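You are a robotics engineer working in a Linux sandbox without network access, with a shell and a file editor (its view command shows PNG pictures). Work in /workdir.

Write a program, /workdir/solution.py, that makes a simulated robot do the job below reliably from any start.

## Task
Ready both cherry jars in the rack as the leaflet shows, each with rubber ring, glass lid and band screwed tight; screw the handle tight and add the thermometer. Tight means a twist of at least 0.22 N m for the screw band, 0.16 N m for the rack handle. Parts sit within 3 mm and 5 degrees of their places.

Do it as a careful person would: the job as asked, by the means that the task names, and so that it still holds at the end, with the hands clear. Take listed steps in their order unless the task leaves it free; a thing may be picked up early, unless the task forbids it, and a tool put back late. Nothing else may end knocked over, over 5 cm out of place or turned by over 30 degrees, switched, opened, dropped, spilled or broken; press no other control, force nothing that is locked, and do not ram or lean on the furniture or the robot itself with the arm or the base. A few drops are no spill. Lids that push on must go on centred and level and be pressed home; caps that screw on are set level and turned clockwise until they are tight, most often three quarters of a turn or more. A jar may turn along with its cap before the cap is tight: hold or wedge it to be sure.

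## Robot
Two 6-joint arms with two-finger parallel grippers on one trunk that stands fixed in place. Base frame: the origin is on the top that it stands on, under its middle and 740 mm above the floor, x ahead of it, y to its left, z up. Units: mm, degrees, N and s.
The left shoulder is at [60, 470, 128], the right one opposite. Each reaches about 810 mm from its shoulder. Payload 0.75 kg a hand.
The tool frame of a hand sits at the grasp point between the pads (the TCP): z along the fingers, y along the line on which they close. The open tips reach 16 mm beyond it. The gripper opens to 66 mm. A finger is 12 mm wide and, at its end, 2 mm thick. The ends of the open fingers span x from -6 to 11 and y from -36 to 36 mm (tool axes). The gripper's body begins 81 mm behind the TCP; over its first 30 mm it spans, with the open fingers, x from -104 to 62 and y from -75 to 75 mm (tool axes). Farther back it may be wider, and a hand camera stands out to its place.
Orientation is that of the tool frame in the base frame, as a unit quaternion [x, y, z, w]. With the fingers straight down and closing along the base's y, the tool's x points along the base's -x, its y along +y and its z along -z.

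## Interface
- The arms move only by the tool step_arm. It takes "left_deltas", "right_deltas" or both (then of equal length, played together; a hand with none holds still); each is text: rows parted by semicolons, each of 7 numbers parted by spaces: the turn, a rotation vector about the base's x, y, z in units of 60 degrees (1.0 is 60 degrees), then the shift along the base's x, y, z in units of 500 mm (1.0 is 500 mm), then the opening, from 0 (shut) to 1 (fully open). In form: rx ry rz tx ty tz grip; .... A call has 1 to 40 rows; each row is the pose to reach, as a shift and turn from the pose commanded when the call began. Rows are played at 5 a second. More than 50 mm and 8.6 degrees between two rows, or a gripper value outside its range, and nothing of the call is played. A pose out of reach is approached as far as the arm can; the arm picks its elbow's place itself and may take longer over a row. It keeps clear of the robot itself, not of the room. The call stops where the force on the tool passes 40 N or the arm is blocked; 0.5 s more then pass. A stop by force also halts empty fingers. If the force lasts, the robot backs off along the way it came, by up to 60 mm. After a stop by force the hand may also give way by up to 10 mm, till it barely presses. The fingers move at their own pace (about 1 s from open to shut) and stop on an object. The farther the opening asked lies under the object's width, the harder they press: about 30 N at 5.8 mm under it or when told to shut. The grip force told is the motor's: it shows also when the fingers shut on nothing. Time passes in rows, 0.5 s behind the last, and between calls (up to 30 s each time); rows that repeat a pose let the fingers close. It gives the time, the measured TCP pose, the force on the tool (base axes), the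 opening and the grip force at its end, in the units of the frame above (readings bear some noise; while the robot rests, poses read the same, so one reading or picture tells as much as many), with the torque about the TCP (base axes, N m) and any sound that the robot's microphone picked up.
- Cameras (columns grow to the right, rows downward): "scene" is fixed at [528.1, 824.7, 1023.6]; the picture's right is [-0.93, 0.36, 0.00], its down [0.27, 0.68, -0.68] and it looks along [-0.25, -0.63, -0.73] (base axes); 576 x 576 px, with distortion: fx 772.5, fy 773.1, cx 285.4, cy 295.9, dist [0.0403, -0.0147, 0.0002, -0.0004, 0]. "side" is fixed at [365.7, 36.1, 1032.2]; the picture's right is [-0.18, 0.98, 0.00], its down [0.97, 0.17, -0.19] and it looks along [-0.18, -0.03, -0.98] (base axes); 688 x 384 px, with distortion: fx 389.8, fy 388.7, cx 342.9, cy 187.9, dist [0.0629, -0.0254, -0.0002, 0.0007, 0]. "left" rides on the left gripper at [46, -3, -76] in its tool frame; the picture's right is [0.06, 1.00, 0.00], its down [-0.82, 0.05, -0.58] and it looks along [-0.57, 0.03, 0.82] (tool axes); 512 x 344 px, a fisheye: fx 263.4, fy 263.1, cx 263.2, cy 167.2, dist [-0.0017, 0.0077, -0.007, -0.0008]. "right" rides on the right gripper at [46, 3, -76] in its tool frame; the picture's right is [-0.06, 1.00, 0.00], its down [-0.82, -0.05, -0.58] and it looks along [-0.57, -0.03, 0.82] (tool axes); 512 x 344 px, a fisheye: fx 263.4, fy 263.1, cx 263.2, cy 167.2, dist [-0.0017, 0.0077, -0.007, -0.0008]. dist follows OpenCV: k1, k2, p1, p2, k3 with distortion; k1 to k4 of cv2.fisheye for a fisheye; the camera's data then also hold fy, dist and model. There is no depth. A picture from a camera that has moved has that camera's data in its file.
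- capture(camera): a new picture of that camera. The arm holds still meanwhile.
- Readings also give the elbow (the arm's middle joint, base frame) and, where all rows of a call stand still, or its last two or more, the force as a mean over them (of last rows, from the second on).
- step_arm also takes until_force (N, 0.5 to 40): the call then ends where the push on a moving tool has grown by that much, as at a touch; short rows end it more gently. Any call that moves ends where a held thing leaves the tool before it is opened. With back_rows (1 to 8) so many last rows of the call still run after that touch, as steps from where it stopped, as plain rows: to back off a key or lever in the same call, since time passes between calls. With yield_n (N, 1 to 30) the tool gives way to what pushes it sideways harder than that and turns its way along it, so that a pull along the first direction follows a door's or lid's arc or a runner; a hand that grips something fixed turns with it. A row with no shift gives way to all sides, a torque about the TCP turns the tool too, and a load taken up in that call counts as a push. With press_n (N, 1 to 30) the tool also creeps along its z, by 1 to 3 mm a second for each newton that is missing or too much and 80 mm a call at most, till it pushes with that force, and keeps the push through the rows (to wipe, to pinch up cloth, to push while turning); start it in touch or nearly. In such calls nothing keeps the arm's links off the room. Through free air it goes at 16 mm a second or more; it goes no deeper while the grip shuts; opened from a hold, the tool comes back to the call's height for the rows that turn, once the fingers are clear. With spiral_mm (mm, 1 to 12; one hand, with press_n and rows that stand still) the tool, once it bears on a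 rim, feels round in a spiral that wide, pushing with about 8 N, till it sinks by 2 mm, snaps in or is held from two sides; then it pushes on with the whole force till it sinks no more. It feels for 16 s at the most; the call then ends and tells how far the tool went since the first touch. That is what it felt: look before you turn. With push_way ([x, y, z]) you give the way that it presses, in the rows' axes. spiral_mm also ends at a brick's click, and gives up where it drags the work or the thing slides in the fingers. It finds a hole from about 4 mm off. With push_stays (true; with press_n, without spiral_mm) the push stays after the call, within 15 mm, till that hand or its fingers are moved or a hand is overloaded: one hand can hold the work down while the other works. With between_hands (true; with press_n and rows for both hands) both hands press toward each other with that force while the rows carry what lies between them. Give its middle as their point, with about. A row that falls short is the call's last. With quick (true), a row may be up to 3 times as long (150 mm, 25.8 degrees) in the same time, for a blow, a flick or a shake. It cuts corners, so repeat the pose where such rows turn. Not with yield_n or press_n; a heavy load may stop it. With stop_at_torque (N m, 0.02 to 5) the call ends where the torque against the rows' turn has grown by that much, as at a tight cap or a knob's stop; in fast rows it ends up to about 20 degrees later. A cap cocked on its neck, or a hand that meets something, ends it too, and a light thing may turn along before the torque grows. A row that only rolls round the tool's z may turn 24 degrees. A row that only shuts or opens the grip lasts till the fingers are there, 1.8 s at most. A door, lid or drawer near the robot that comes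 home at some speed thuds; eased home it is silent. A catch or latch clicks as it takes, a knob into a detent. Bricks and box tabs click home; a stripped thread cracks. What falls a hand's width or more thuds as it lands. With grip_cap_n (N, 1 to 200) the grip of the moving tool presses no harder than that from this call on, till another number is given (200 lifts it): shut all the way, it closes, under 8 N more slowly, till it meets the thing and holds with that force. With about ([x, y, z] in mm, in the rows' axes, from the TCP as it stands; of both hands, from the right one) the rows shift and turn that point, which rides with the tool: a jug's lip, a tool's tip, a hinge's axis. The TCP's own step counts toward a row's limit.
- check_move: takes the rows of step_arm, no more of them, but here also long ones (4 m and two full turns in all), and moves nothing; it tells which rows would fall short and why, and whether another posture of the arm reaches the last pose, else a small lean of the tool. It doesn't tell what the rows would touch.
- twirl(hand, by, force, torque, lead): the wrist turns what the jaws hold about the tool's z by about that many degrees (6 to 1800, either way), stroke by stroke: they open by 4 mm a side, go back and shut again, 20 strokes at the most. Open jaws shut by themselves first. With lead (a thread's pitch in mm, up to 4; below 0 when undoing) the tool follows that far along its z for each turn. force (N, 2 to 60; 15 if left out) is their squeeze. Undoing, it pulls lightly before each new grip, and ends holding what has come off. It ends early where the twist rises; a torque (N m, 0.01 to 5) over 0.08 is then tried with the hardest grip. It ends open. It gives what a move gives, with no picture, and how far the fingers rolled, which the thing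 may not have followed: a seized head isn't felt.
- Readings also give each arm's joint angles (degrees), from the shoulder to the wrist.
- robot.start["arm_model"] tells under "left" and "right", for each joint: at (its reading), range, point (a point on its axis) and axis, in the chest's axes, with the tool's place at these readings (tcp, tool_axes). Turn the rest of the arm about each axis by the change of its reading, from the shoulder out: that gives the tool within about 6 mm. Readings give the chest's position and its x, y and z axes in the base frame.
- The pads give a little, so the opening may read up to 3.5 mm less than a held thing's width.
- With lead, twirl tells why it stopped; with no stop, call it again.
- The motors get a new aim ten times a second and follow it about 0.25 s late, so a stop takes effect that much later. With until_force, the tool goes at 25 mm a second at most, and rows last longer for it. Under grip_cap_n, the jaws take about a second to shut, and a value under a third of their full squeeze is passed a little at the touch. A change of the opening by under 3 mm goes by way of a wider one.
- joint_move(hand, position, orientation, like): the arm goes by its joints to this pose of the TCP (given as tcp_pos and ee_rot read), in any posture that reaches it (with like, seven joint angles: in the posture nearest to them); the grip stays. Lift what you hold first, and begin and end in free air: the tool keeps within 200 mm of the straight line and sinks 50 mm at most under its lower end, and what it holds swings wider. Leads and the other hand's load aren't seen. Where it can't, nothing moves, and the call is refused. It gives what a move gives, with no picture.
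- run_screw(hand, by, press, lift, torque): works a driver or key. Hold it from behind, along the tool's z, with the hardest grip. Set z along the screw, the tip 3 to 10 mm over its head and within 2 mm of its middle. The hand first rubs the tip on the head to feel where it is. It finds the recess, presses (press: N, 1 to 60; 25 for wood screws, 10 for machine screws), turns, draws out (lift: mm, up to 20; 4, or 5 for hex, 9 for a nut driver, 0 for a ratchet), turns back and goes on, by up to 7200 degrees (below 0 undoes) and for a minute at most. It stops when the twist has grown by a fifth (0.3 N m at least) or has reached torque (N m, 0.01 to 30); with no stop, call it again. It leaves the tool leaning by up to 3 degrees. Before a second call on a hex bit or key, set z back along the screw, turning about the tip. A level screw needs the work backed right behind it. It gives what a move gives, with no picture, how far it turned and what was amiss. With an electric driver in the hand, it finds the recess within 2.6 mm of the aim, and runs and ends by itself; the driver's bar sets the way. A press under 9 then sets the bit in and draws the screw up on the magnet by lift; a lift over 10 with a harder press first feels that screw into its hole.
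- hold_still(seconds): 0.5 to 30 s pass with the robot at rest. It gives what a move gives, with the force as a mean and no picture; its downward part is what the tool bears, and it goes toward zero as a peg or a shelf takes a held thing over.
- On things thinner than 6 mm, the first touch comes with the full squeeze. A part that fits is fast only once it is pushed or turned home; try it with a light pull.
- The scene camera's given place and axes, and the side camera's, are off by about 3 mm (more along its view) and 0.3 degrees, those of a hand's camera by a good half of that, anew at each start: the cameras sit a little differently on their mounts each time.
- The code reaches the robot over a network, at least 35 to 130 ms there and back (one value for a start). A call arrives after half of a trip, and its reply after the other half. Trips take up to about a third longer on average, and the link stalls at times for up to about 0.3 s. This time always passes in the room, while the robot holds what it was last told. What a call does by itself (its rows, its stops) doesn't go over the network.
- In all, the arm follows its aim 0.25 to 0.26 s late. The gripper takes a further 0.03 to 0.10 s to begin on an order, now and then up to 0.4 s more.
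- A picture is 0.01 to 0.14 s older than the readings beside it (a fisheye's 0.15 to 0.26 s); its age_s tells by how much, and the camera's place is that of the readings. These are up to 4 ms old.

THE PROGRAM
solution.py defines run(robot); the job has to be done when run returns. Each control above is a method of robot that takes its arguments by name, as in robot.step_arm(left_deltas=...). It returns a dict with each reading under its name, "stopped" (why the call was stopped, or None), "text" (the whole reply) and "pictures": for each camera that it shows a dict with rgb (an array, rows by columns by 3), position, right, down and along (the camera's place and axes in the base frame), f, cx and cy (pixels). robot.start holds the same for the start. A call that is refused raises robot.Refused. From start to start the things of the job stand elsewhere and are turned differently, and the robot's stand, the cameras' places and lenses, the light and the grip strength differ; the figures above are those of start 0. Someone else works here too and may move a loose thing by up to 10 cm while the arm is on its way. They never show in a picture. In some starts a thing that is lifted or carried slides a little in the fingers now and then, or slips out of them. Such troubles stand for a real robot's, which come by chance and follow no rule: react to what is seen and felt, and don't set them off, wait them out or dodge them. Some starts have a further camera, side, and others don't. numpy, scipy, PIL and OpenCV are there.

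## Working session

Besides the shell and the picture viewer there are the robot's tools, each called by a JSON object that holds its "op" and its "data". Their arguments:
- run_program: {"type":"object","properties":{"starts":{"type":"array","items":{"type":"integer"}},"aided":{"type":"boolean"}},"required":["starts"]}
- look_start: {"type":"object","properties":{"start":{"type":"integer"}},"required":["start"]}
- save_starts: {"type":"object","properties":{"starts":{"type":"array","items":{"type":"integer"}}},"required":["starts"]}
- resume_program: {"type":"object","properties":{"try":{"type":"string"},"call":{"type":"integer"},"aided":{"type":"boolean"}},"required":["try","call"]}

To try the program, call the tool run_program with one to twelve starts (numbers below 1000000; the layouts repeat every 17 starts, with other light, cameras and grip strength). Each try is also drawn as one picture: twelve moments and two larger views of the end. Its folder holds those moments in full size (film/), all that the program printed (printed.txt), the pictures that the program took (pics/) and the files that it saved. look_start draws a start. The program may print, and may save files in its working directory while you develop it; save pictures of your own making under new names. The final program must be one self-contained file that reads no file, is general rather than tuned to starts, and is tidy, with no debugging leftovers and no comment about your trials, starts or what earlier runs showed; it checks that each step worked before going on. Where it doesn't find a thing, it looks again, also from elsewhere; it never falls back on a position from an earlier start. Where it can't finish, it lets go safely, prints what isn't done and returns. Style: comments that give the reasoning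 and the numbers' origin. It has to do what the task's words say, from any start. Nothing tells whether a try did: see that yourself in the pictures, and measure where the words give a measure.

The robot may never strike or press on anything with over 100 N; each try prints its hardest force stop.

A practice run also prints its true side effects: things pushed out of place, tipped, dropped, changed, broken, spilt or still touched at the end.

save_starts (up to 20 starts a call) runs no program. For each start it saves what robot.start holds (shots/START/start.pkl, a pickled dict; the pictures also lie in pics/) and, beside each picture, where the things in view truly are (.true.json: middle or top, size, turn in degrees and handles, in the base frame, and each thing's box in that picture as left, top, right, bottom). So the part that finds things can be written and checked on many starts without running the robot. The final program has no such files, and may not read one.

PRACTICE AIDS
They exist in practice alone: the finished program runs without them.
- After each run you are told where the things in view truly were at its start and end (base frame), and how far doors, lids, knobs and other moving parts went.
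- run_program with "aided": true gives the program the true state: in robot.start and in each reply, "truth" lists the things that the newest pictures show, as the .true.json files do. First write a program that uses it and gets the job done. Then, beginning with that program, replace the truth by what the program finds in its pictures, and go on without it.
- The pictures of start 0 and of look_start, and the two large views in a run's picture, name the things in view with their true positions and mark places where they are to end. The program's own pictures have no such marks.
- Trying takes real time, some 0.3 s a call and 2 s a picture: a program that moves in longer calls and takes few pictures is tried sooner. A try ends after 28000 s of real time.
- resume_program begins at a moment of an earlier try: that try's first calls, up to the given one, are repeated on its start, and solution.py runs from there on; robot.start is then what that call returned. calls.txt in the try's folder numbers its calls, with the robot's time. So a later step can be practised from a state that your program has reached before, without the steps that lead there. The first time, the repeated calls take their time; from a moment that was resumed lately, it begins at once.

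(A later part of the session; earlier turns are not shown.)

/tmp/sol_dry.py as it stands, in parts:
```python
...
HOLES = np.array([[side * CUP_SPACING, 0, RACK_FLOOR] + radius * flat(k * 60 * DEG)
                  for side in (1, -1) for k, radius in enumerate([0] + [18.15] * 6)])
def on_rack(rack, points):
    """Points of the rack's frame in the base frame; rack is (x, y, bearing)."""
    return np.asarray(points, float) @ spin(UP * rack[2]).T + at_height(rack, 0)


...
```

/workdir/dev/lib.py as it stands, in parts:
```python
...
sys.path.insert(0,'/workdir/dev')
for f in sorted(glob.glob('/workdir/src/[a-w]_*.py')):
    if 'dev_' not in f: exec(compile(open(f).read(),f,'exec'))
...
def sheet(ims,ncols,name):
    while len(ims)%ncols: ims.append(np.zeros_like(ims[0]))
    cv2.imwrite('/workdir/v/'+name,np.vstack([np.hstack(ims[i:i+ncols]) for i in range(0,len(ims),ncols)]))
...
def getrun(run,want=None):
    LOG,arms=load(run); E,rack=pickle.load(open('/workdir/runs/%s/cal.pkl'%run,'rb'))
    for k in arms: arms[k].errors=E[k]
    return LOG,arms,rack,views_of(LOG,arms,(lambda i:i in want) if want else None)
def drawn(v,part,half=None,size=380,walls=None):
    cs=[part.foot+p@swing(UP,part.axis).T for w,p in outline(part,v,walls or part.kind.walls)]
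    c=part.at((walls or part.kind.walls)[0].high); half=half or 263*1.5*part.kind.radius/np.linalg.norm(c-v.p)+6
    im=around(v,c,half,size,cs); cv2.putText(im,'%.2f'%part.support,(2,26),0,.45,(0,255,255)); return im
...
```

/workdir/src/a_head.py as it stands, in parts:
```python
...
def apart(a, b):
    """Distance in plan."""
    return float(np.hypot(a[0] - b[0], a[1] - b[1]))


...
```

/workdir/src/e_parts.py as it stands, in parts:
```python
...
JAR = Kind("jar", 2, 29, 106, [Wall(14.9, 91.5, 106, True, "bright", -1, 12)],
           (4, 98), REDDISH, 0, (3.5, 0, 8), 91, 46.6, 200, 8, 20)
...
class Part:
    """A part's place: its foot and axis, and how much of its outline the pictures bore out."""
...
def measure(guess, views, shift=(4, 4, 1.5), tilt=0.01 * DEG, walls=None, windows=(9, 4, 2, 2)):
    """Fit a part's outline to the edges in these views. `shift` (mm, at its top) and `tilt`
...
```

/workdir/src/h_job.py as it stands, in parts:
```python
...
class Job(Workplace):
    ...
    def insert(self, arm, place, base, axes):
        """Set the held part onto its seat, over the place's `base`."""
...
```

```bash
cd /workdir && echo 0; awk '$1>=257 && $1<=280' runs/015_start0/dev.txt | cut -c1-110; echo 5; awk '$1>=270 && $1<=289' runs/015_start5/dev.txt | cut -c1-110; echo 11; awk '$1>=100 && $1<=171' runs/015_start11/dev.txt | grep -v '   lower' | cut -c1-170
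```

```text
0
257 in hand [ 4.48  0.1  13.1 ] [ 0.72  0.1  -0.16] top [ 0.69  0.09 -0.16] tilt 0.76 0.96 ('off', array([ 8.5
257 locate jar [-0.12 -1.    1.64] 0.61 ('off', array([ 8. , -4.5,  1.6]), [8.0, 114.0], 'tilt', 0)
258    lower [-0.36  1.35 12.39] owed 0.5 [1.3 3.5 2.1]
259    lower [-1.31 -0.36  7.4 ] owed -2.0 [1.5 8.1 1.7]
260    lower [-0.08 -0.34  7.56] owed 1.2 [-0.8 -0.5 -1. ]
261    lower [0.   0.34 5.35] owed 0.9 [0.8 8.5 3. ]
262    lower [-0.34 -0.43 -0.88] owed -2.0 [ 3.3 10.8  2.6]
263    lower [-0.14  0.05  4.39] owed 1.9 [2.1 8.4 2.9]
264    lower [0.2  0.26 0.9 ] owed -0.3 [ 1.8 10.2  2.7]
265    lower [ 0.09  0.57 -0.99] owed -2.0 [ 1.4 10.9  4. ]
266    lower [0.19 0.64 3.78] owed 2.4 [0.2 0.2 0.2]
267    lower [-0.    1.39  2.96] owed 4.1 [0.8 9.4 6. ]
268    lower [-0.21  1.72  2.44] owed 6.0 [2.3 9.9 8.7]
269    lower [0.06 1.89 2.4 ] owed 8.1 [ 1.7 11.2  9.7]
270 inserted rubber ring [-0.    1.71  3.26] ([154.0, 101.0, 109.0], [104.0, 114.0], 6, 161.0)
276 in hand [ 4.26  0.09 13.19] [-0.22 -0.01  0.09] top [0.13 0.03 0.05] tilt 5.84 0.96 ('off', array([ 7.7, -
276 locate jar [ 0.01 -0.74  3.85] 0.4 ('off', array([ 8.1, -3.3,  3.9]), [8.0, 114.0], 'tilt', 0)
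278    lower [ 1.13  0.06 17.33] owed 16.3 [ -2.1 -11.1  -3.5]
279 inserted rubber ring [ 0.29 -0.74 39.27] ([154.0, 97.0, 144.0], [142.0, 147.0], 1, 160.0)
280 TROUBLE the right arm finds no free way r rack [141, 35, 22] y78.0 t0 | erries [126, -29, 61] y51.0 t0 | r
5
270 in hand [ 3.76  0.21 12.3 ] [-0.19  0.21  0.75] top [-0.12  0.21  0.75] tilt 2.06 1.0 ('off', array([-2.3,
270 locate jar [ 0.14 -0.56 -0.17] 0.97 ('off', array([-2.2,  0.2, -0.2]), [8.0, 114.0], 'tilt', 0)
272    lower [-0.93  1.36  5.59] owed -2.0 [  2.8 -14.7   4.6]
273    lower [-0.82  0.54  4.91] owed -0.0 [ 1.  -8.4  3. ]
274    lower [ 0.39 -0.03  3.68] owed 1.1 [ 2.1 -5.   0.4]
275    lower [ 0.58 -0.11 -2.07] owed -2.0 [ 2.7 -9.7  3.5]
276    lower [ 0.15  0.77 -1.43] owed -2.0 [-0.4  6.9 -3.2]
277    lower [-0.33  0.98  3.3 ] owed 2.3 [  2.3 -14.7   8.2]
278    lower [-0.54  0.99  3.13] owed 4.9 [  3.  -11.5   6.9]
279    lower [-0.85  1.8   3.21] owed 7.8 [0.5 2.4 0.6]
280 inserted rubber ring [-1.22  3.66  5.96] ([178.0, -57.0, 112.0], [109.0, 116.0], 3, -139.0)
285 in hand [ 3.83  0.19 12.1 ] [ 0.07 -0.02 -0.2 ] top [ 0.01 -0.02 -0.2 ] tilt 1.31 1.0 ('off', array([-2.1,
285 locate jar [-0.16  2.23  0.16] 0.97 ('off', array([-2.5,  1. ,  0.2]), [8.0, 114.0], 'tilt', 0)
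286    lower [ 1.23 -1.05  6.36] owed 3.0 [-1.3  6.9 -2.1]
287    lower [ 1.21 -1.41  7.28] owed 7.4 [ 0.4 -4.7  1.9]
288 inserted rubber ring [ 0.96 -0.46 19.75] ([180.0, -58.0, 126.0], [123.0, 129.0], 2, -139.0)
289 TROUBLE the left arm finds no free way r rack [160, 4, 22] y-73.0 t0 | erries [140, 68, 61] y-77.0 t0 | ss
11
101 ===== jar first cup right 79.5 14.0
105 locate holes (5, array([-0.23,  0.13,  0.  ]))
105 pick jar [  60.32 -138.77   -1.88] gap 39 heading 90
113 close [  60.6  -137.79   -2.03] 1.0 ('off', array([-3.4,  2.2, -2. ]), [0.0, 106.0], 'tilt', 0)
126 gripped 48.5 [ 0.15  0.3  -1.37]
133 in hand [29.97  0.52 95.09] [3.24 0.52 0.52] top [ 0.1  -0.16  1.41] tilt 2.68 0.7 ('off', array([-3.1,  0.6,  0.8]), [37.0, 145.0], 'tilt', 1)
143 inserted jar [ 0.22  0.65 21.42] ([172.0, 116.0, 82.0], [27.0, 137.0], 3, 49.0)
147 in hand [32.93  0.83 92.13] [ 2.96  0.31 -2.96] top [ 1.74  0.1  -2.59] tilt 0.72 0.8 ('off', array([-4.1, -2.9,  2.2]), [41.0, 151.0], 'tilt', 2)
157 inserted jar [ 0.19 -0.25 23.9 ] ([173.0, 118.0, 83.0], [27.0, 138.0], 4, 50.0)
163 in hand [33.75  0.8  90.96] [ 0.82 -0.03 -1.17] top [ 0.67 -0.02 -1.12] tilt 1.08 0.83 ('off', array([-5. , -4. ,  2.8]), [36.0, 145.0], 'tilt', 2)
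171 inserted jar [-0.67 -1.83 24.85] ([172.0, 118.0, 83.0], [28.0, 137.0], 3, 49.0)
```

```bash
cd /workdir && grep -h 'TIGHT' runs/015_*/dev.txt | cut -c1-120; grep -v '   lower' runs/015_start2/dev.txt | awk '/##### the handle/{f=1} f' | grep -v 'wind [134]' | sed 's/ | r ring[^|]*//g; s/ | ss lid[^|]*//g; s/ | erries[^|]*//g; s/ | w band[^|]*//g' | cut -c1-190 | awk 'NR<22 || NR>72' | head -50
```

```text
690 TIGHT [0.03 0.04 0.05 0.01 0.05 0.04 0.04 0.04 0.04 0.47] [187.32  51.33  -1.78] r rack [186, -17, 22] y91.0 t0 | er
863 TIGHT [0.06 0.02 0.06 0.08 0.04 0.03 0.06 0.09 0.07 0.46] [191.32 -79.08  -2.48] r rack [185, -16, 22] y91.0 t0 | er
650 TIGHT [0.07 0.1  0.08 0.05 0.08 0.08 0.09 0.05 0.09 0.36] [220.08  46.47  -1.71] r rack [212, -16, 22] y76.0 t0 | er
815 TIGHT [ 0.02  0.02  0.05 -0.04  0.07  0.03 -0.01  0.08  0.04  0.42] [189.2  -78.09  -6.53] r rack [211, -16, 22] y75
679 TIGHT [0.03 0.02 0.06 0.04 0.01 0.01 0.07 0.03 0.06 0.51] [159.27   0.17  -2.45] r rack [152, -66, 22] y84.0 t0 | er
867 ##### the handle t 1180.3
867 ===== rack handle stud left -74.92 0.0
872 locate tube [ 0.23 -1.25  0.14] 0.96 None
872 locate stud [ 0.07 -0.24  0.  ] 0.6
872 pick rack handle [ 36.42 232.97   5.55] gap 59 heading -96
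878 close [ 41.35 233.88   5.88] 1.0 ('off', array([ 4.3, -0.1, -0.6]), [6.0, 169.0], 'tilt', 0)
890 gripped 30.7 [ 0.04 -0.42 -0.11]
897 in hand [  4.39   0.8  154.85] [-0.03  0.8  -0.02] top [-0.29  0.11 -0.01] tilt 1.3 0.78 ('off', array([ 4.7,  0.5, -0.6]), [40.0, 203.0], 'tilt', 1)
897 locate tube [-0.02 -0.08  0.12] 1.0 None
897 locate stud [ 0.04  0.19 -0.  ] 0.44
908 inserted rack handle [-0.13 -0.69  1.32] ([185.0, -18.0, 100.0], [18.0, 182.0], 1, 91.0)
910 in hand [  6.14  -0.32 154.91] [ 1.74 -1.12  0.06] top [-0.29  0.17  0.11] tilt 2.04 0.6 ('off', array([ 4.5,  1. , -0.3]), [18.0, 182.0], 'tilt', 1)
918 locate tube [-0.08 -2.87  0.13] 0.92 None
918 locate stud [ 0.23 -0.31  0.  ] 0.46
918 SITS rack handle True [ 0.24 -2.04 -0.22] tilt 0.83 0.96 True ('off', array([ 4.8, -0.2, -0.6]), [17.0, 180.0], 'tilt', 0)
918 ##### tightening the handle t 1250.0
918 ===== handle right 16.0 0.0
924 locate rack handle [ 0.94 -2.66 -0.69] 0.96 ('off', array([ 5.4,  1.2, -1.2]), [17.0, 180.0], 'tilt', 0)
935 gripped 30.7 [-0.26 -0.14 -0.72]
939   wind 0 twist 0.07 [-3.1 -5.5 -4.7] 30.7 [-1.09 -2.2  -0.54]
943 locate rack handle [-0.57 -2.16 -0.65] 0.92 ('off', array([ 5.9,  1.1, -0.1]), [17.0, 180.0], 'tilt', 0)
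1123 locate rack handle [-1.2  -4.56 -3.2 ] 0.4 ('off', array([ 6.2,  1.7, -0.7]), [14.0, 177.0], 'tilt', 0)
1123    again [-1.32 -4.83 -3.1 ] 0.94
1123 stroke 13 r rack [184, -24, 22] y89.0 t0| ss lid [183, -88, 114] y92.0 t0| ss lid [186, 41, 114] y34.0 t0| w band [183, -89, 108] y-73.0 t0 | handle [184, -24, 96] y-55.0 t0
1129 gripped 30.7 [-0.28 -0.12 -0.2 ]
1133   wind 0 twist 0.03 [0.7 3.7 1.7] 30.7 [-0.75 -0.13 -0.43]
1137 locate rack handle [ 1.28 -2.65  2.25] 0.11 ('off', array([8.7, 3.6, 4.7]), [14.0, 177.0], 'tilt', 0)
1137    again [-1.29 -4.86 -3.34] 0.96
1137 stroke 14 r rack [184, -24, 22] y89.0 t0| ss lid [183, -88, 114] y92.0 t0| ss lid [186, 41, 114] y34.0 t0| w band [183, -89, 108] y-73.0 t0 | handle [184, -24, 96] y-114.0 t0
1143 gripped 30.7 [-0.55 -0.58 -0.74]
1147   wind 0 twist 0.03 [-1.2 -5.  -1.1] 30.7 [-1.62 -0.93 -0.78]
1151 locate rack handle [ 1.21 -3.29  1.13] 0.08 ('off', array([8.7, 2.9, 4.6]), [14.0, 177.0], 'tilt', 0)
1151    again [-1.36 -5.11 -3.61] 0.94
1151 stroke 15 r rack [184, -24, 22] y89.0 t0| ss lid [183, -89, 114] y92.0 t0| ss lid [186, 41, 114] y34.0 t0| w band [183, -89, 108] y-74.0 t0 | handle [184, -24, 95] y-174.0 t0
1154 FAILED tightening the handle the rack handle does not get tight
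1154 ##### the thermometer t 1560.6
1154 ===== thermometer tube left -210.25 0.0
1160 locate tube [-1.8  -6.25  0.14] 0.9 None
1160 pick thermometer [ 62.47 309.52   5.68] gap 81 heading -89
1167 close [ 65.61 310.15   7.16] 0.75 ('off', array([4.6, 0.1, 1.2]), [6.0, 158.0], 'tilt', 0)
1176 gripped 14.8 [ 0.26 -0.19 -1.28]
1181 in hand [  7.41  -2.39 156.36] [ 1.65 -2.39  2.65] top [-1.21  0.67  2.75] tilt 2.39 0.42 ('off', array([ 6.1,  1. , -2. ]), [57.0, 209.0], 'tilt', 1)
1181 locate tube [-0.44  0.12  0.15] 0.65 None
1188 inserted thermometer [ 1.21 -0.33 38.  ] ([229.0, -25.0, 124.0], [48.0, 200.0], 2, -51.0)
1189 TROUBLE the left arm finds no free way r rack [184, -24, 22] y89.0 t0| ss lid [183, -89, 114] y92.0 t0| ss lid [186, 41, 114] y34.0 t0 | ometer [229, -25, 124] y-51.0 t2| w band [183, -
1191 TROUBLE the left arm finds no free way r rack [184, -24, 22] y89.0 t0| ss lid [183, -89, 114] y92.0 t0| ss lid [186, 41, 114] y34.0 t0 | ometer [229, -25, 124] y-51.0 t2| w band [183, -
1193 TROUBLE the left arm finds no free way r rack [184, -24, 22] y89.0 t0| ss lid [183, -89, 114] y92.0 t0| ss lid [186, 41, 114] y34.0 t0 | ometer [229, -25, 123] y-51.0 t2| w band [183, -
1195 TROUBLE the left arm finds no free way r rack [184, -24, 22] y89.0 t0| ss lid [183, -89, 114] y92.0 t0| ss lid [186, 41, 114] y34.0 t0 | ometer [229, -25, 123] y-51.0 t2| w band [183, -
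1197 TROUBLE the left arm finds no free way r rack [184, -24, 22] y89.0 t0| ss lid [183, -89, 114] y92.0 t0| ss lid [186, 41, 114] y34.0 t0 | ometer [229, -25, 124] y-51.0 t2| w band [183, -
1199 TROUBLE the left arm finds no free way r rack [184, -24, 22] y89.0 t0| ss lid [183, -89, 114] y92.0 t0| ss lid [186, 41, 114] y34.0 t0 | ometer [229, -25, 124] y-51.0 t2| w band [183, -
```

```bash
cd /workdir && sed -i "s#glob.glob('/workdir/src/\[a-w\]_\*.py')#glob.glob('/workdir/src/[a-h]_*.py')#" dev/lib.py && cat > /tmp/t.py <<'EOF'
import sys; sys.path.insert(0,'/workdir/dev')
from lib import *
import re
ims=[]
for s in (0,10,13,15):
    run='015_start%d'%s; L=[l for l in open('runs/%s/dev.txt'%run)]
    k=[i for i,l in enumerate(L) if '===== rubber ring' in l][-1]
    if s==15: k=[i for i,l in enumerate(L) if '===== rubber ring' in l][1]
    idx=[int(l.split()[0]) for l in L[k:] if ' locate jar' in l][:2]
    print(s,L[k].strip(),[l[:110] for l in L[k:] if ' locate jar' in l][:3])
    LOG,arms,rack,V=getrun(run,idx)
    for i in idx:
        v=V[i]; T=[t for t in v.truth if 'cherries' in t['name']]; c=min(on_rack(rack,HOLES[::7]),key=lambda c:apart(c,v.tcp))
        part=measure(Part(JAR,c),[v]); ims.append(drawn(v,part,80,380))
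sheet(ims,4,'a.png')
EOF
python3 /tmp/t.py
```

```text
0 232 ===== rubber ring first cup right 79.75 10.0 ["235 locate jar [-0.25 -0.03  0.02] 1.0 ('off', array([ 8.1, -3.5,  0. ]), [8.0, 114.0], 'tilt', 0)\n", "257 locate jar [-0.12 -1.    1.64] 0.61 ('off', array([ 8. , -4.5,  1.6]), [8.0, 114.0], 'tilt', 0)\n", "276 locate jar [ 0.01 -0.74  3.85] 0.4 ('off', array([ 8.1, -3.3,  3.9]), [8.0, 114.0], 'tilt', 0)\n"]
10 198 ===== rubber ring first cup left -78.49 12.0 ["201 locate jar [-0.39 -0.8  -1.02] 1.0 ('off', array([ 2.1,  2.8, -1. ]), [8.0, 114.0], 'tilt', 0)\n", "224 locate jar [-1.31  5.29  6.83] 0.71 ('off', array([0.7, 8.1, 6.8]), [8.0, 114.0], 'tilt', 0)\n", "244 locate jar [ 0.04  0.24 -1.06] 0.91 ('off', array([ 2.1,  2.1, -1.1]), [8.0, 114.0], 'tilt', 0)\n"]
13 190 ===== rubber ring first cup right 76.79 30.0 ["193 locate jar [ 0.74  1.56 -2.68] 0.63 ('off', array([-0.5,  1.7, -2.7]), [8.0, 114.0], 'tilt', 0)\n", "216 locate jar [-0.36 -1.7  -0.1 ] 0.5 ('off', array([-0.8,  0. , -0.1]), [8.0, 114.0], 'tilt', 0)\n", "224 locate jar [-1.36 -5.14  3.59] 0.53 ('off', array([-1.8, -3.4,  3.6]), [8.0, 114.0], 'tilt', 0)\n"]
15 247 ===== rubber ring second cup right 76.68 0.0 ["252 locate jar [-0.32 -0.98 -0.65] 1.0 ('off', array([ 1.5,  1.1, -0.6]), [8.0, 114.0], 'tilt', 0)\n", "274 locate jar [-0.03  0.2  -0.6 ] 1.0 ('off', array([ 1.4,  1.3, -0.6]), [8.0, 114.0], 'tilt', 0)\n", "297 locate jar [-0.6  -0.16 -1.3 ] 0.86 ('off', array([ 0.9,  1.9, -1.3]), [8.0, 114.0], 'tilt', 0)\n"]
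```

View /workdir/v/a.png

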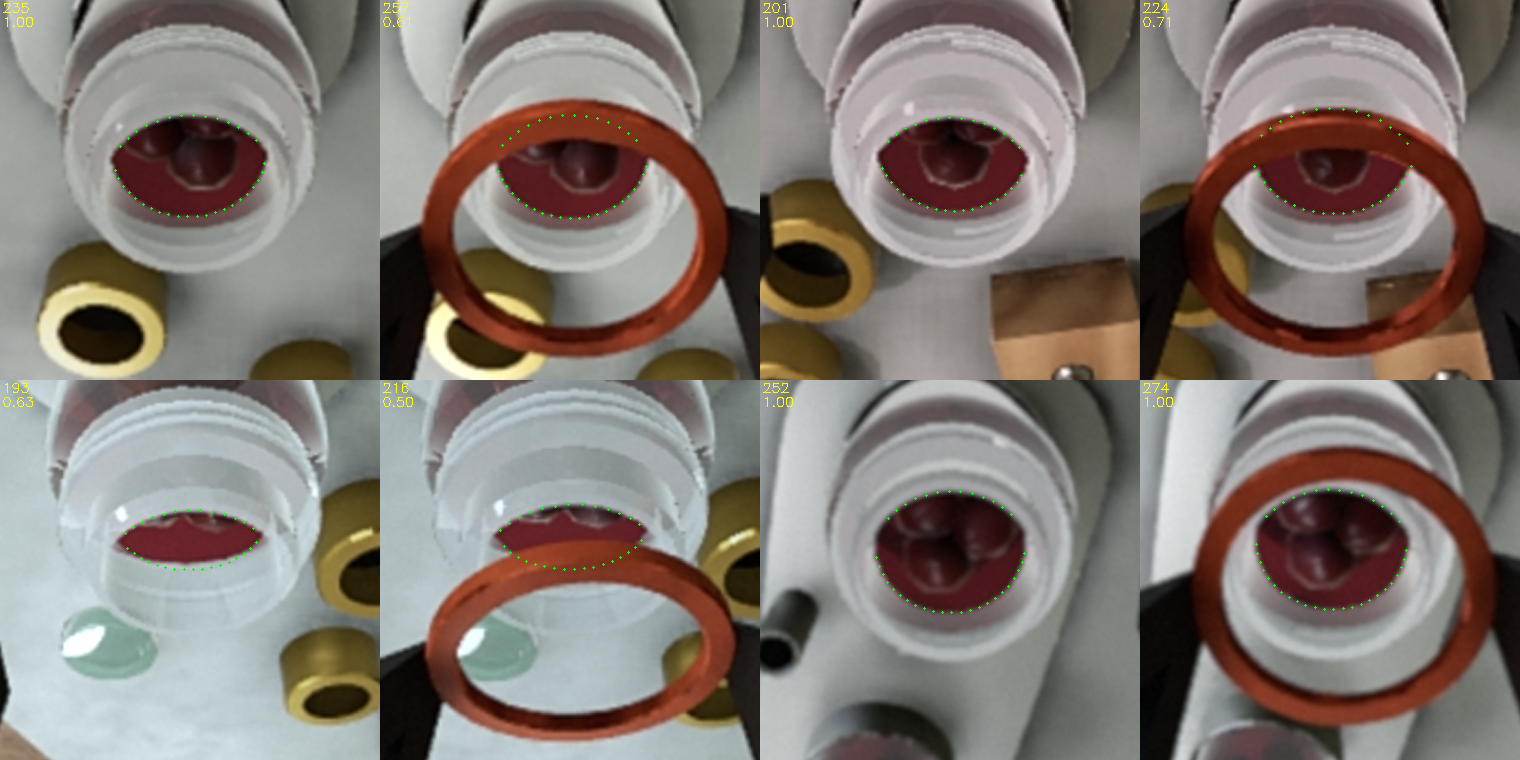

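```bash
cd /workdir && ls && ls src dev && wc -l src/*.py && cat src/a_head.py src/b_arm.py
```

```text
__pycache__
dev
pics
runs
shots
solution.py
src
src_old_1420
start0
v
dev:
an5.py
ba1.py
ba2.py
ba3.py
ba4.py
base0.py
base1.py
build.sh
c4.py
c5.py
cal2.pkl
cal3.pkl
cal9.pkl
cam.py
crop.py
edge.py
fake.py
fing.py
fr.py
fr2.py
fr3.py
g2.py
g3.py
gj.py
grid.py
hold.py
hold2.py
holes.py
kin.py
lay.py
lib.py
plot.py
sets.pkl
sh.py
stiff.py
t1.py
t2.py
t3.py
t4.py
t5.py
t6.py
t7.py
t8.py
tg.py
track.py
track2.py
track3.py
track4.py
track5.py
tv.py

src:
a_head.py
b_arm.py
c_view.py
d_calib.py
dev_log.py
e_parts.py
f_plan.py
g_place.py
h_job.py
x1.py
x2.py
x2b.py
x3.py
x4.py
x5.py
x6.py
z_devrun.py
  102 src/a_head.py
  284 src/b_arm.py
  124 src/c_view.py
  107 src/d_calib.py
   44 src/dev_log.py
  169 src/e_parts.py
  145 src/f_plan.py
  222 src/g_place.py
  328 src/h_job.py
   69 src/x1.py
   29 src/x2.py
   24 src/x2b.py
   50 src/x3.py
   50 src/x4.py
   58 src/x5.py
   30 src/x6.py
   19 src/z_devrun.py
 1854 total
"""Load the boiler rack as its leaflet shows.

Leaflet order: both jars into the cups, a rubber ring on each, a glass lid on each, a band
screwed onto each, the handle screwed onto the stud, the thermometer into its tube.

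The parts fit with about 1 mm of play while the arms' readings are several degrees off. So
each arm first calibrates itself on the drain holes of the empty rack. After that, every part
and its place are measured in the picture of the hand that joins them, where the remaining
errors of the arm cancel.

Units: mm, radians, N and s; base frame unless a comment says otherwise. Sizes of parts and
fingers were measured in hand camera pictures.
"""
from collections import namedtuple

import cv2
import numpy as np
from scipy.ndimage import map_coordinates
from scipy.spatial.transform import Rotation

DEG = np.pi / 180
UP = np.array([0.0, 0.0, 1.0])


class Trouble(Exception):
    """A step did not work out."""


# ---------------------------------------------------------------- geometry

def spin(vector):
    """Rotation matrix of a rotation vector."""
    return cv2.Rodrigues(np.asarray(vector, float))[0]


def turn_of(matrix):
    """Rotation vector of a rotation matrix."""
    return Rotation.from_matrix(matrix).as_rotvec()


def nearest_rotation(matrix):
    u, _, vt = np.linalg.svd(matrix)
    return u @ vt


def unit(v):
    return v / np.linalg.norm(v, axis=-1, keepdims=True)


def wrap(angle):
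    return (angle + np.pi) % (2 * np.pi) - np.pi


def bearing(v):
    return np.arctan2(v[1], v[0])


def flat(angle):
    """Level unit vector with this bearing."""
    return np.array([np.cos(angle), np.sin(angle), 0.0])


def at_height(p, z):
    return np.array([p[0], p[1], z], float)


def apart(a, b):
    """Distance in plan."""
    return float(np.hypot(a[0] - b[0], a[1] - b[1]))


def angle_between(a, b):
    return float(np.arctan2(np.linalg.norm(np.cross(a, b)), np.dot(a, b)))


def swing(a, b):
    """Smallest rotation that takes the unit vector a to b."""
    normal = np.cross(a, b)
    return spin(normal / max(np.linalg.norm(normal), 1e-9) * angle_between(a, b))


def pointing(heading, lean=0.0):
    """Tool axes with the fingers down, the camera looking toward `heading` and the
    fingertips tipped that way by `lean`."""
    c, s = np.cos(lean), np.sin(lean)
    return spin(UP * heading) @ np.array([[-c, 0, s], [0, 1, 0], [-s, 0, -c]])


def heading_of(axes):
    return bearing(axes[:, 1]) - np.pi / 2


def lean_of(axes):
    return np.arcsin(axes[:, 2] @ flat(heading_of(axes)))


def eased(rows):
    """Shares of the way done after each row, setting off and ending gently."""
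    count = int(1.4 * rows) + 1
    t = np.arange(1, count + 1) / count
    return t - 0.4 * np.sin(2 * np.pi * t) / (2 * np.pi)


# ---------------------------------------------------------------- arms

JOINTS = [0, 1, 3, 4, 5, 6]   # of the seven readings, the third is no joint
LOADED = [1, 2, 4]            # shoulder, elbow and wrist bear the arm's weight
FULL_OPEN = 66.0
TIP = 16.0                    # the fingertips reach this far beyond the TCP
STRETCHED = 606.0             # shoulder to wrist, two links of equal length
REACH = 590.0                 # the arm gets unruly beyond this
ROLL_LIMIT = 158 * DEG        # forearm and wrist roll 175 degrees; keep some for corrections
# From commands against readings in free air: a joint starts to move only once its command
# leads it by its play, which grows with its load, and its load drags it off the command.
PLAY = np.array([0.16, 0.5, 0.48, 0.14, 0.2, 0.18]) * DEG
PLAY_PER_NM = np.array([0, 0.1, 0, 0, 0, 0]) * DEG
DRAG_PER_NM = np.array([0, 0.22, 0.1, 0, 0.5, 0]) * DEG
# Joint errors that are not worth a move: each is about 0.3 mm at the fingertips.
NEGLIGIBLE = np.array([0.03, 0.05, 0.04, 0.08, 0.07, 0.3]) * DEG
# Spread of an arm's 15 unknown errors: the zeros of six joints, the sag of shoulder, elbow
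# and wrist per N m, the shift (mm) and turn of the camera on its mount.
ERROR_SPREAD = np.r_[np.array([2, 2, 2, 5, 3, 3, 0.1, 0.15, 0.4]) * DEG, [2.5] * 3, [0.2 * DEG] * 3]


class Arm:
    """One arm: where it truly is, and how to get it to a pose in spite of friction."""

    def __init__(self, robot, side):
        self.robot, self.side = robot, side
        start = robot.start
        model = start["arm_model"][side]
        chest = np.array(start["chest position"])
        self.zero = np.array(model["at"])[JOINTS] * DEG
        self.axes0 = unit(np.array(model["axis"], float)[JOINTS])
        self.points0 = np.array(model["point"])[JOINTS] + chest
        self.tcp0 = np.array(model["tcp"]) + chest
        self.tool0 = nearest_rotation(np.array(model["tool_axes"]).T)
        self.shoulder = self.points0[1]
        self.hand_length = np.linalg.norm(self.tcp0 - self.points0[4])
        self.sign = 1 if self.shoulder[1] > 0 else -1
        # The camera's mount as the task gives it; calibration finds how it sits today.
        picture = start["pictures"][side]
        given = np.array([picture["right"], picture["down"], picture["along"]]).T
        self.mount = np.array([46.5, -2.8 * self.sign, -76.2])
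        self.mount_axes = nearest_rotation(self.tool0.T @ given)
        self.errors = np.zeros(15)
        self.lead = np.zeros(6)     # where each command stands in its joint's play, -1 to 1
        self.asked_opening = FULL_OPEN
        self.load = None            # the part in the fingers, in the tool frame
        self.origin = None          # the pose in which that part was taken
        self.holding = False        # whether the fingers are round a jar's body
        self.read(start)

    def chain(self, q):
        """TCP, tool axes, joint axes and points on them, at these joint angles."""
        turn, shift, axes, points = np.eye(3), np.zeros(3), [], []
        for axis, point, angle in zip(self.axes0, self.points0, q - self.zero):
            axes.append(turn @ axis)
            points.append(turn @ point + shift)
            step = spin(axis * angle)
            shift = shift + turn @ (point - step @ point)
            turn = turn @ step
        return turn @ self.tcp0 + shift, turn @ self.tool0, np.array(axes), np.array(points)

    def miss(self, q, p, axes):
        """How far the pose (p, axes) lies from the one at q, and the Jacobian there."""
        p0, axes0, joint_axes, points = self.chain(q)
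        jacobian = np.vstack([np.cross(joint_axes, p0 - points).T, joint_axes.T])
        return np.r_[p - p0, turn_of(axes @ axes0.T)], jacobian

    def read(self, reply):
        """Take over a reply. Joint angles and TCP pose are both rounded, so merge them."""
        side = self.side
        q = np.array(reply[side + "_joint angles"])[JOINTS] * DEG
        error, jacobian = self.miss(q, np.array(reply[side + "_tcp_pos"]),
                                    Rotation.from_quat(reply[side + "_ee_rot"]).as_matrix())
        weight = 1 / np.array([0.1] * 3 + [0.06 * DEG] * 3)
        self.q = q + np.linalg.lstsq(np.vstack([jacobian * weight[:, None], np.eye(6) / (0.04 * DEG)]),
                                     np.r_[error * weight, np.zeros(6)], rcond=None)[0]
        self.opening = reply[side + "_opening"]
        self.force = np.array(reply[side + "_contact_force"])
        self.torque = np.array(reply[side + "_wrist_torque"])

    def weights(self, q):
        """The arm's weight on shoulder, elbow and wrist (N m), from rough masses (kg) at
        elbow, wrist and hand. The fitted factors that go with it make up for their errors."""
        _, _, axes, points = self.chain(q)
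        places, masses = points[[2, 4, 5]], np.array([0.7, 0.5, 0.65])
        result = np.zeros(6)
        for k, joint in enumerate(LOADED):
            result[joint] = axes[joint] @ np.cross(masses[k:] @ (places[k:] - points[joint]), -0.00981 * UP)
        return result

    def bend(self, q, errors):
        """True joint angles less the read ones: wrong zeros, and sag under the arm's weight."""
        result = errors[:6].copy()
        result[LOADED] += errors[6:9] * self.weights(q)[LOADED]
        return result

    def play_at(self, q):
        return PLAY + PLAY_PER_NM * abs(self.weights(q))

    def command(self, q, lead):
        """The joint angles to ask for, so that the arm stands at q with this lead."""
        return q + lead * self.play_at(q) - DRAG_PER_NM * self.weights(q)

    def pose(self, q=None, errors=None):
        """True TCP and tool axes."""
        q = self.q if q is None else q
        return self.chain(q + self.bend(q, self.errors if errors is None else errors))[:2]

    def camera(self, q=None, errors=None):
        """True place and axes of the hand camera."""
        errors = self.errors if errors is None else errors
        p, axes = self.pose(q, errors)
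        return p + axes @ (self.mount + errors[9:12]), axes @ self.mount_axes @ spin(errors[12:])

    def roll_for(self, p, axes):
        """Wrist roll that this pose needs; none when the camera looks away from the shoulder."""
        return wrap(heading_of(axes) - bearing(p - self.shoulder))

    def ceiling(self, p, axes):
        """Greatest height that the TCP reaches over p with these axes."""
        wrist = p - self.hand_length * axes[:, 2]
        rise = np.sqrt(max(REACH ** 2 - apart(wrist, self.shoulder) ** 2, 0))
        return self.shoulder[2] + rise + self.hand_length * axes[2, 2]

    def forearm(self, p, axes):
        """The wrist's place and the forearm's direction (elbow up) for this pose."""
        to_wrist = p - self.hand_length * axes[:, 2] - self.shoulder
        slope = np.arcsin(unit(to_wrist)[2]) - np.arccos(min(np.linalg.norm(to_wrist) / STRETCHED, 1))
        return self.shoulder + to_wrist, np.cos(slope) * flat(bearing(to_wrist)) + np.sin(slope) * UP

    def reaches(self, p, axes):
        wrist, forearm = self.forearm(p, axes)
        # Nearer than 135 mm, the hand would stand on the arm's own foot.
        if np.linalg.norm(wrist - self.shoulder) > REACH + 0.5 or apart(wrist, self.shoulder) < 135:
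            return False
        hinge = np.cross(forearm, axes[:, 2])
        rolls = angle_between(hinge, flat(bearing(wrist - self.shoulder) + np.pi / 2)), angle_between(hinge, axes[:, 1])
        # The wrist bends 126 degrees at most, and must not come straight.
        return max(rolls) < ROLL_LIMIT and 18 * DEG < angle_between(forearm, axes[:, 2]) < 120 * DEG

    def joints_for(self, p, axes, near):
        """Joint readings, next to those `near`, at which the tool truly has this pose."""
        q = near.copy()
        for _ in range(40):
            error, jacobian = self.miss(q + self.bend(q, self.errors), p, axes)
            step = np.linalg.solve(jacobian, error)
            q += step * min(1, 0.4 / max(abs(step).max(), 1e-9))
            if abs(step).max() < 1e-4:
                return q
        raise Trouble("a pose is out of the %s arm's reach" % self.side)

    def call(self, rows, **options):
        """One step_arm call; rows are (rotation vector, shift) from the commanded pose."""
        grip = self.asked_opening / FULL_OPEN
        text = ";".join(" ".join("%.6f" % v for v in (*(turn / (60 * DEG)), *(shift / 500), grip))
                        for turn, shift in rows)
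        reply = self.robot.step_arm(**{self.side + "_deltas": text}, **options)
        self.read(reply)
        if reply["stopped"]:
            self.lead = np.zeros(6)
            raise Trouble("the %s arm was stopped: %s" % (self.side, reply["stopped"]))

    def send(self, commands):
        """Go through these joint commands, one a row; the first is the one that stands now."""
        poses = [self.chain(commands[0])[:2]]
        for a, b in zip(commands, commands[1:]):
            p, axes = self.chain(b)[:2]
            # A row may be 50 mm and 8.6 degrees long.
            size = max(np.linalg.norm(p - poses[-1][0]) / 46, np.linalg.norm(turn_of(axes @ poses[-1][1].T)) / (8 * DEG))
            poses += [self.chain(q)[:2] for q in np.linspace(a, b, int(size) + 2)[1:]]
        # Short calls keep each one's turn under half a circle, where it is unambiguous.
        for k in range(0, len(poses) - 1, 21):
            p0, axes0 = poses[k]
            self.call([(turn_of(axes @ axes0.T), p - p0) for p, axes in poses[k + 1:k + 22]])

    def play(self, path):
        """Run through these joint readings, one a row. Where a joint turns round, its
        command first jumps across the play, so that the tool keeps to the path."""
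        begin, lead, expected, way = self.q, self.lead, self.q, np.zeros(6)
        commands = [self.command(begin, lead)]
        for q in path:
            moves = abs(q - expected) > NEGLIGIBLE
            way = np.where(moves, np.sign(q - expected), way)
            lead = np.where(moves, way * np.maximum(1, way * lead), lead)
            expected = np.where(moves, q, expected)
            commands.append(self.command(expected, lead))
        self.send(commands)
        # A joint that has moved stands at the edge of its play; one that stuck needs more lead.
        moved = (way != 0) & (abs(self.q - begin) > 1.5 * NEGLIGIBLE)
        self.lead = np.where(moved, way, np.clip(lead + (expected - self.q) / self.play_at(self.q), -2.5, 2.5))

    def nudge(self, step, lead=None):
        """Add a small step to the joints' commands, and set their lead if one is given. The
        step is spread over rows, since a joint that breaks loose under a jolt overshoots."""
        begin, lead = self.q, self.lead if lead is None else lead
        self.send(np.linspace(self.command(begin, self.lead), self.command(begin + step, lead), 4))
        self.lead = np.clip(lead + (begin + step - self.q) / self.play_at(self.q), -2, 2)

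    def follow(self, poses):
        """Run through these true poses, one a row."""
        path = [self.q]
        for p, axes in poses:
            path.append(self.joints_for(p, axes, path[-1]))
        self.play(path[1:])

    def go(self, p, axes, pace=25.0):
        """Straight to a pose, about `pace` mm a row. It ends within some 2 mm."""
        p0, axes0 = self.pose()
        turn = turn_of(axes @ axes0.T)
        rows = max(np.linalg.norm(p - p0) / pace, np.linalg.norm(turn) / (6 * DEG))
        self.follow([(p0 + t * (p - p0), spin(t * turn) @ axes0) for t in eased(rows)])

    def rise(self, by, pace=12.0):
        p, axes = self.pose()
        self.go(at_height(p, max(p[2], min(p[2] + by, self.ceiling(p, axes)))), axes, pace)

    def where(self, point):
        """A point of the tool frame in the base frame."""
        p, axes = self.pose()
        return p + axes @ point

    def descent(self, point):
        """Joint steps that let a point of the tool down by 1 mm, and the wrist's steps that
        shift it by 1 mm along x and y."""
        _, _, axes, points = self.chain(self.q)
        jacobian = np.vstack([np.cross(axes, self.where(point) - points).T, axes.T])
        fall = np.linalg.solve(jacobian, np.r_[-UP, 0, 0, 0])
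        # The shoulder moves in jerks. Under a forearm that is about level, it can stay at rest.
        if unit(points[4] - points[2])[2] > -np.sin(8 * DEG):
            fall = np.zeros(6)
            fall[2:5] = np.linalg.solve(jacobian[:3, 2:5], -UP)
        steer = np.zeros((6, 2))
        steer[3:5] = np.linalg.pinv(jacobian[:2, 3:5])
        return fall, steer

    def lower(self, point, goal, slack=0.0, step=3.0):
        """Let a point of the tool down onto `goal` in short steps. The wrist, which has the
        least play, steers it to within `slack` mm of the plumb line. False if something stops it."""
        owed = 0.0      # descent that was asked for and has not come
        for count in range(40):
            now = self.where(point)
            left, off = now[2] - goal[2], apart(now, goal)
            if left < 0.7:
                return True
            down = min(step, 0.75 * left + 0.4)
            fall, steer = self.descent(point)
            lead = self.lead.copy()
            if count == 0:
                lead[1:3] = np.sign(fall[1:3]) * [0.9, 0.4]
            self.nudge(down * fall + steer @ (goal - now)[:2] * 0.8 * max(1 - slack / max(off, 1e-6), 0), lead)
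            # In free air a joint may stick for two steps, but then it catches up.
            owed = max(owed + down - 1.5 * (now[2] - self.where(point)[2]), -2)
            dbg('   lower', self.where(point) - goal, 'owed %.1f' % owed, self.force)
            if owed > 6.5:
                self.nudge(-0.6 * owed * fall)
                return False
        return False

    def grip(self, opening, **options):
        self.asked_opening = float(np.clip(opening, 0, FULL_OPEN))
        self.call([(np.zeros(3), np.zeros(3))] * 2, **options)

    def rest(self, rows=1):
        self.call([(np.zeros(3), np.zeros(3))] * rows)

    def twist(self, readings=1):
        """Clockwise torque that the fingers put on what they hold. One reading is 0.03 N m off."""
        torques = [self.torque]
        for _ in range(readings - 1):
            self.rest()
            torques.append(self.torque)
        return -np.mean(torques, axis=0) @ self.chain(self.q)[1][:, 2]

    def wind(self, point, angle):
        """Turn the hand clockwise about the plumb line through a point of the tool. The step
        counts from where the hand is, so that no push builds up against what it holds."""
        (p, axes), centre, turn = self.pose(), self.where(point), spin(-angle * UP)
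        self.nudge(self.joints_for(centre + turn @ (p - centre), turn @ axes, self.q) - self.q)

    def look(self):
        # The picture is up to 0.26 s older than the readings, so come to rest first.
        self.rest(3)
        return View(self.robot.capture(camera=self.side)["pictures"][self.side], self)
```

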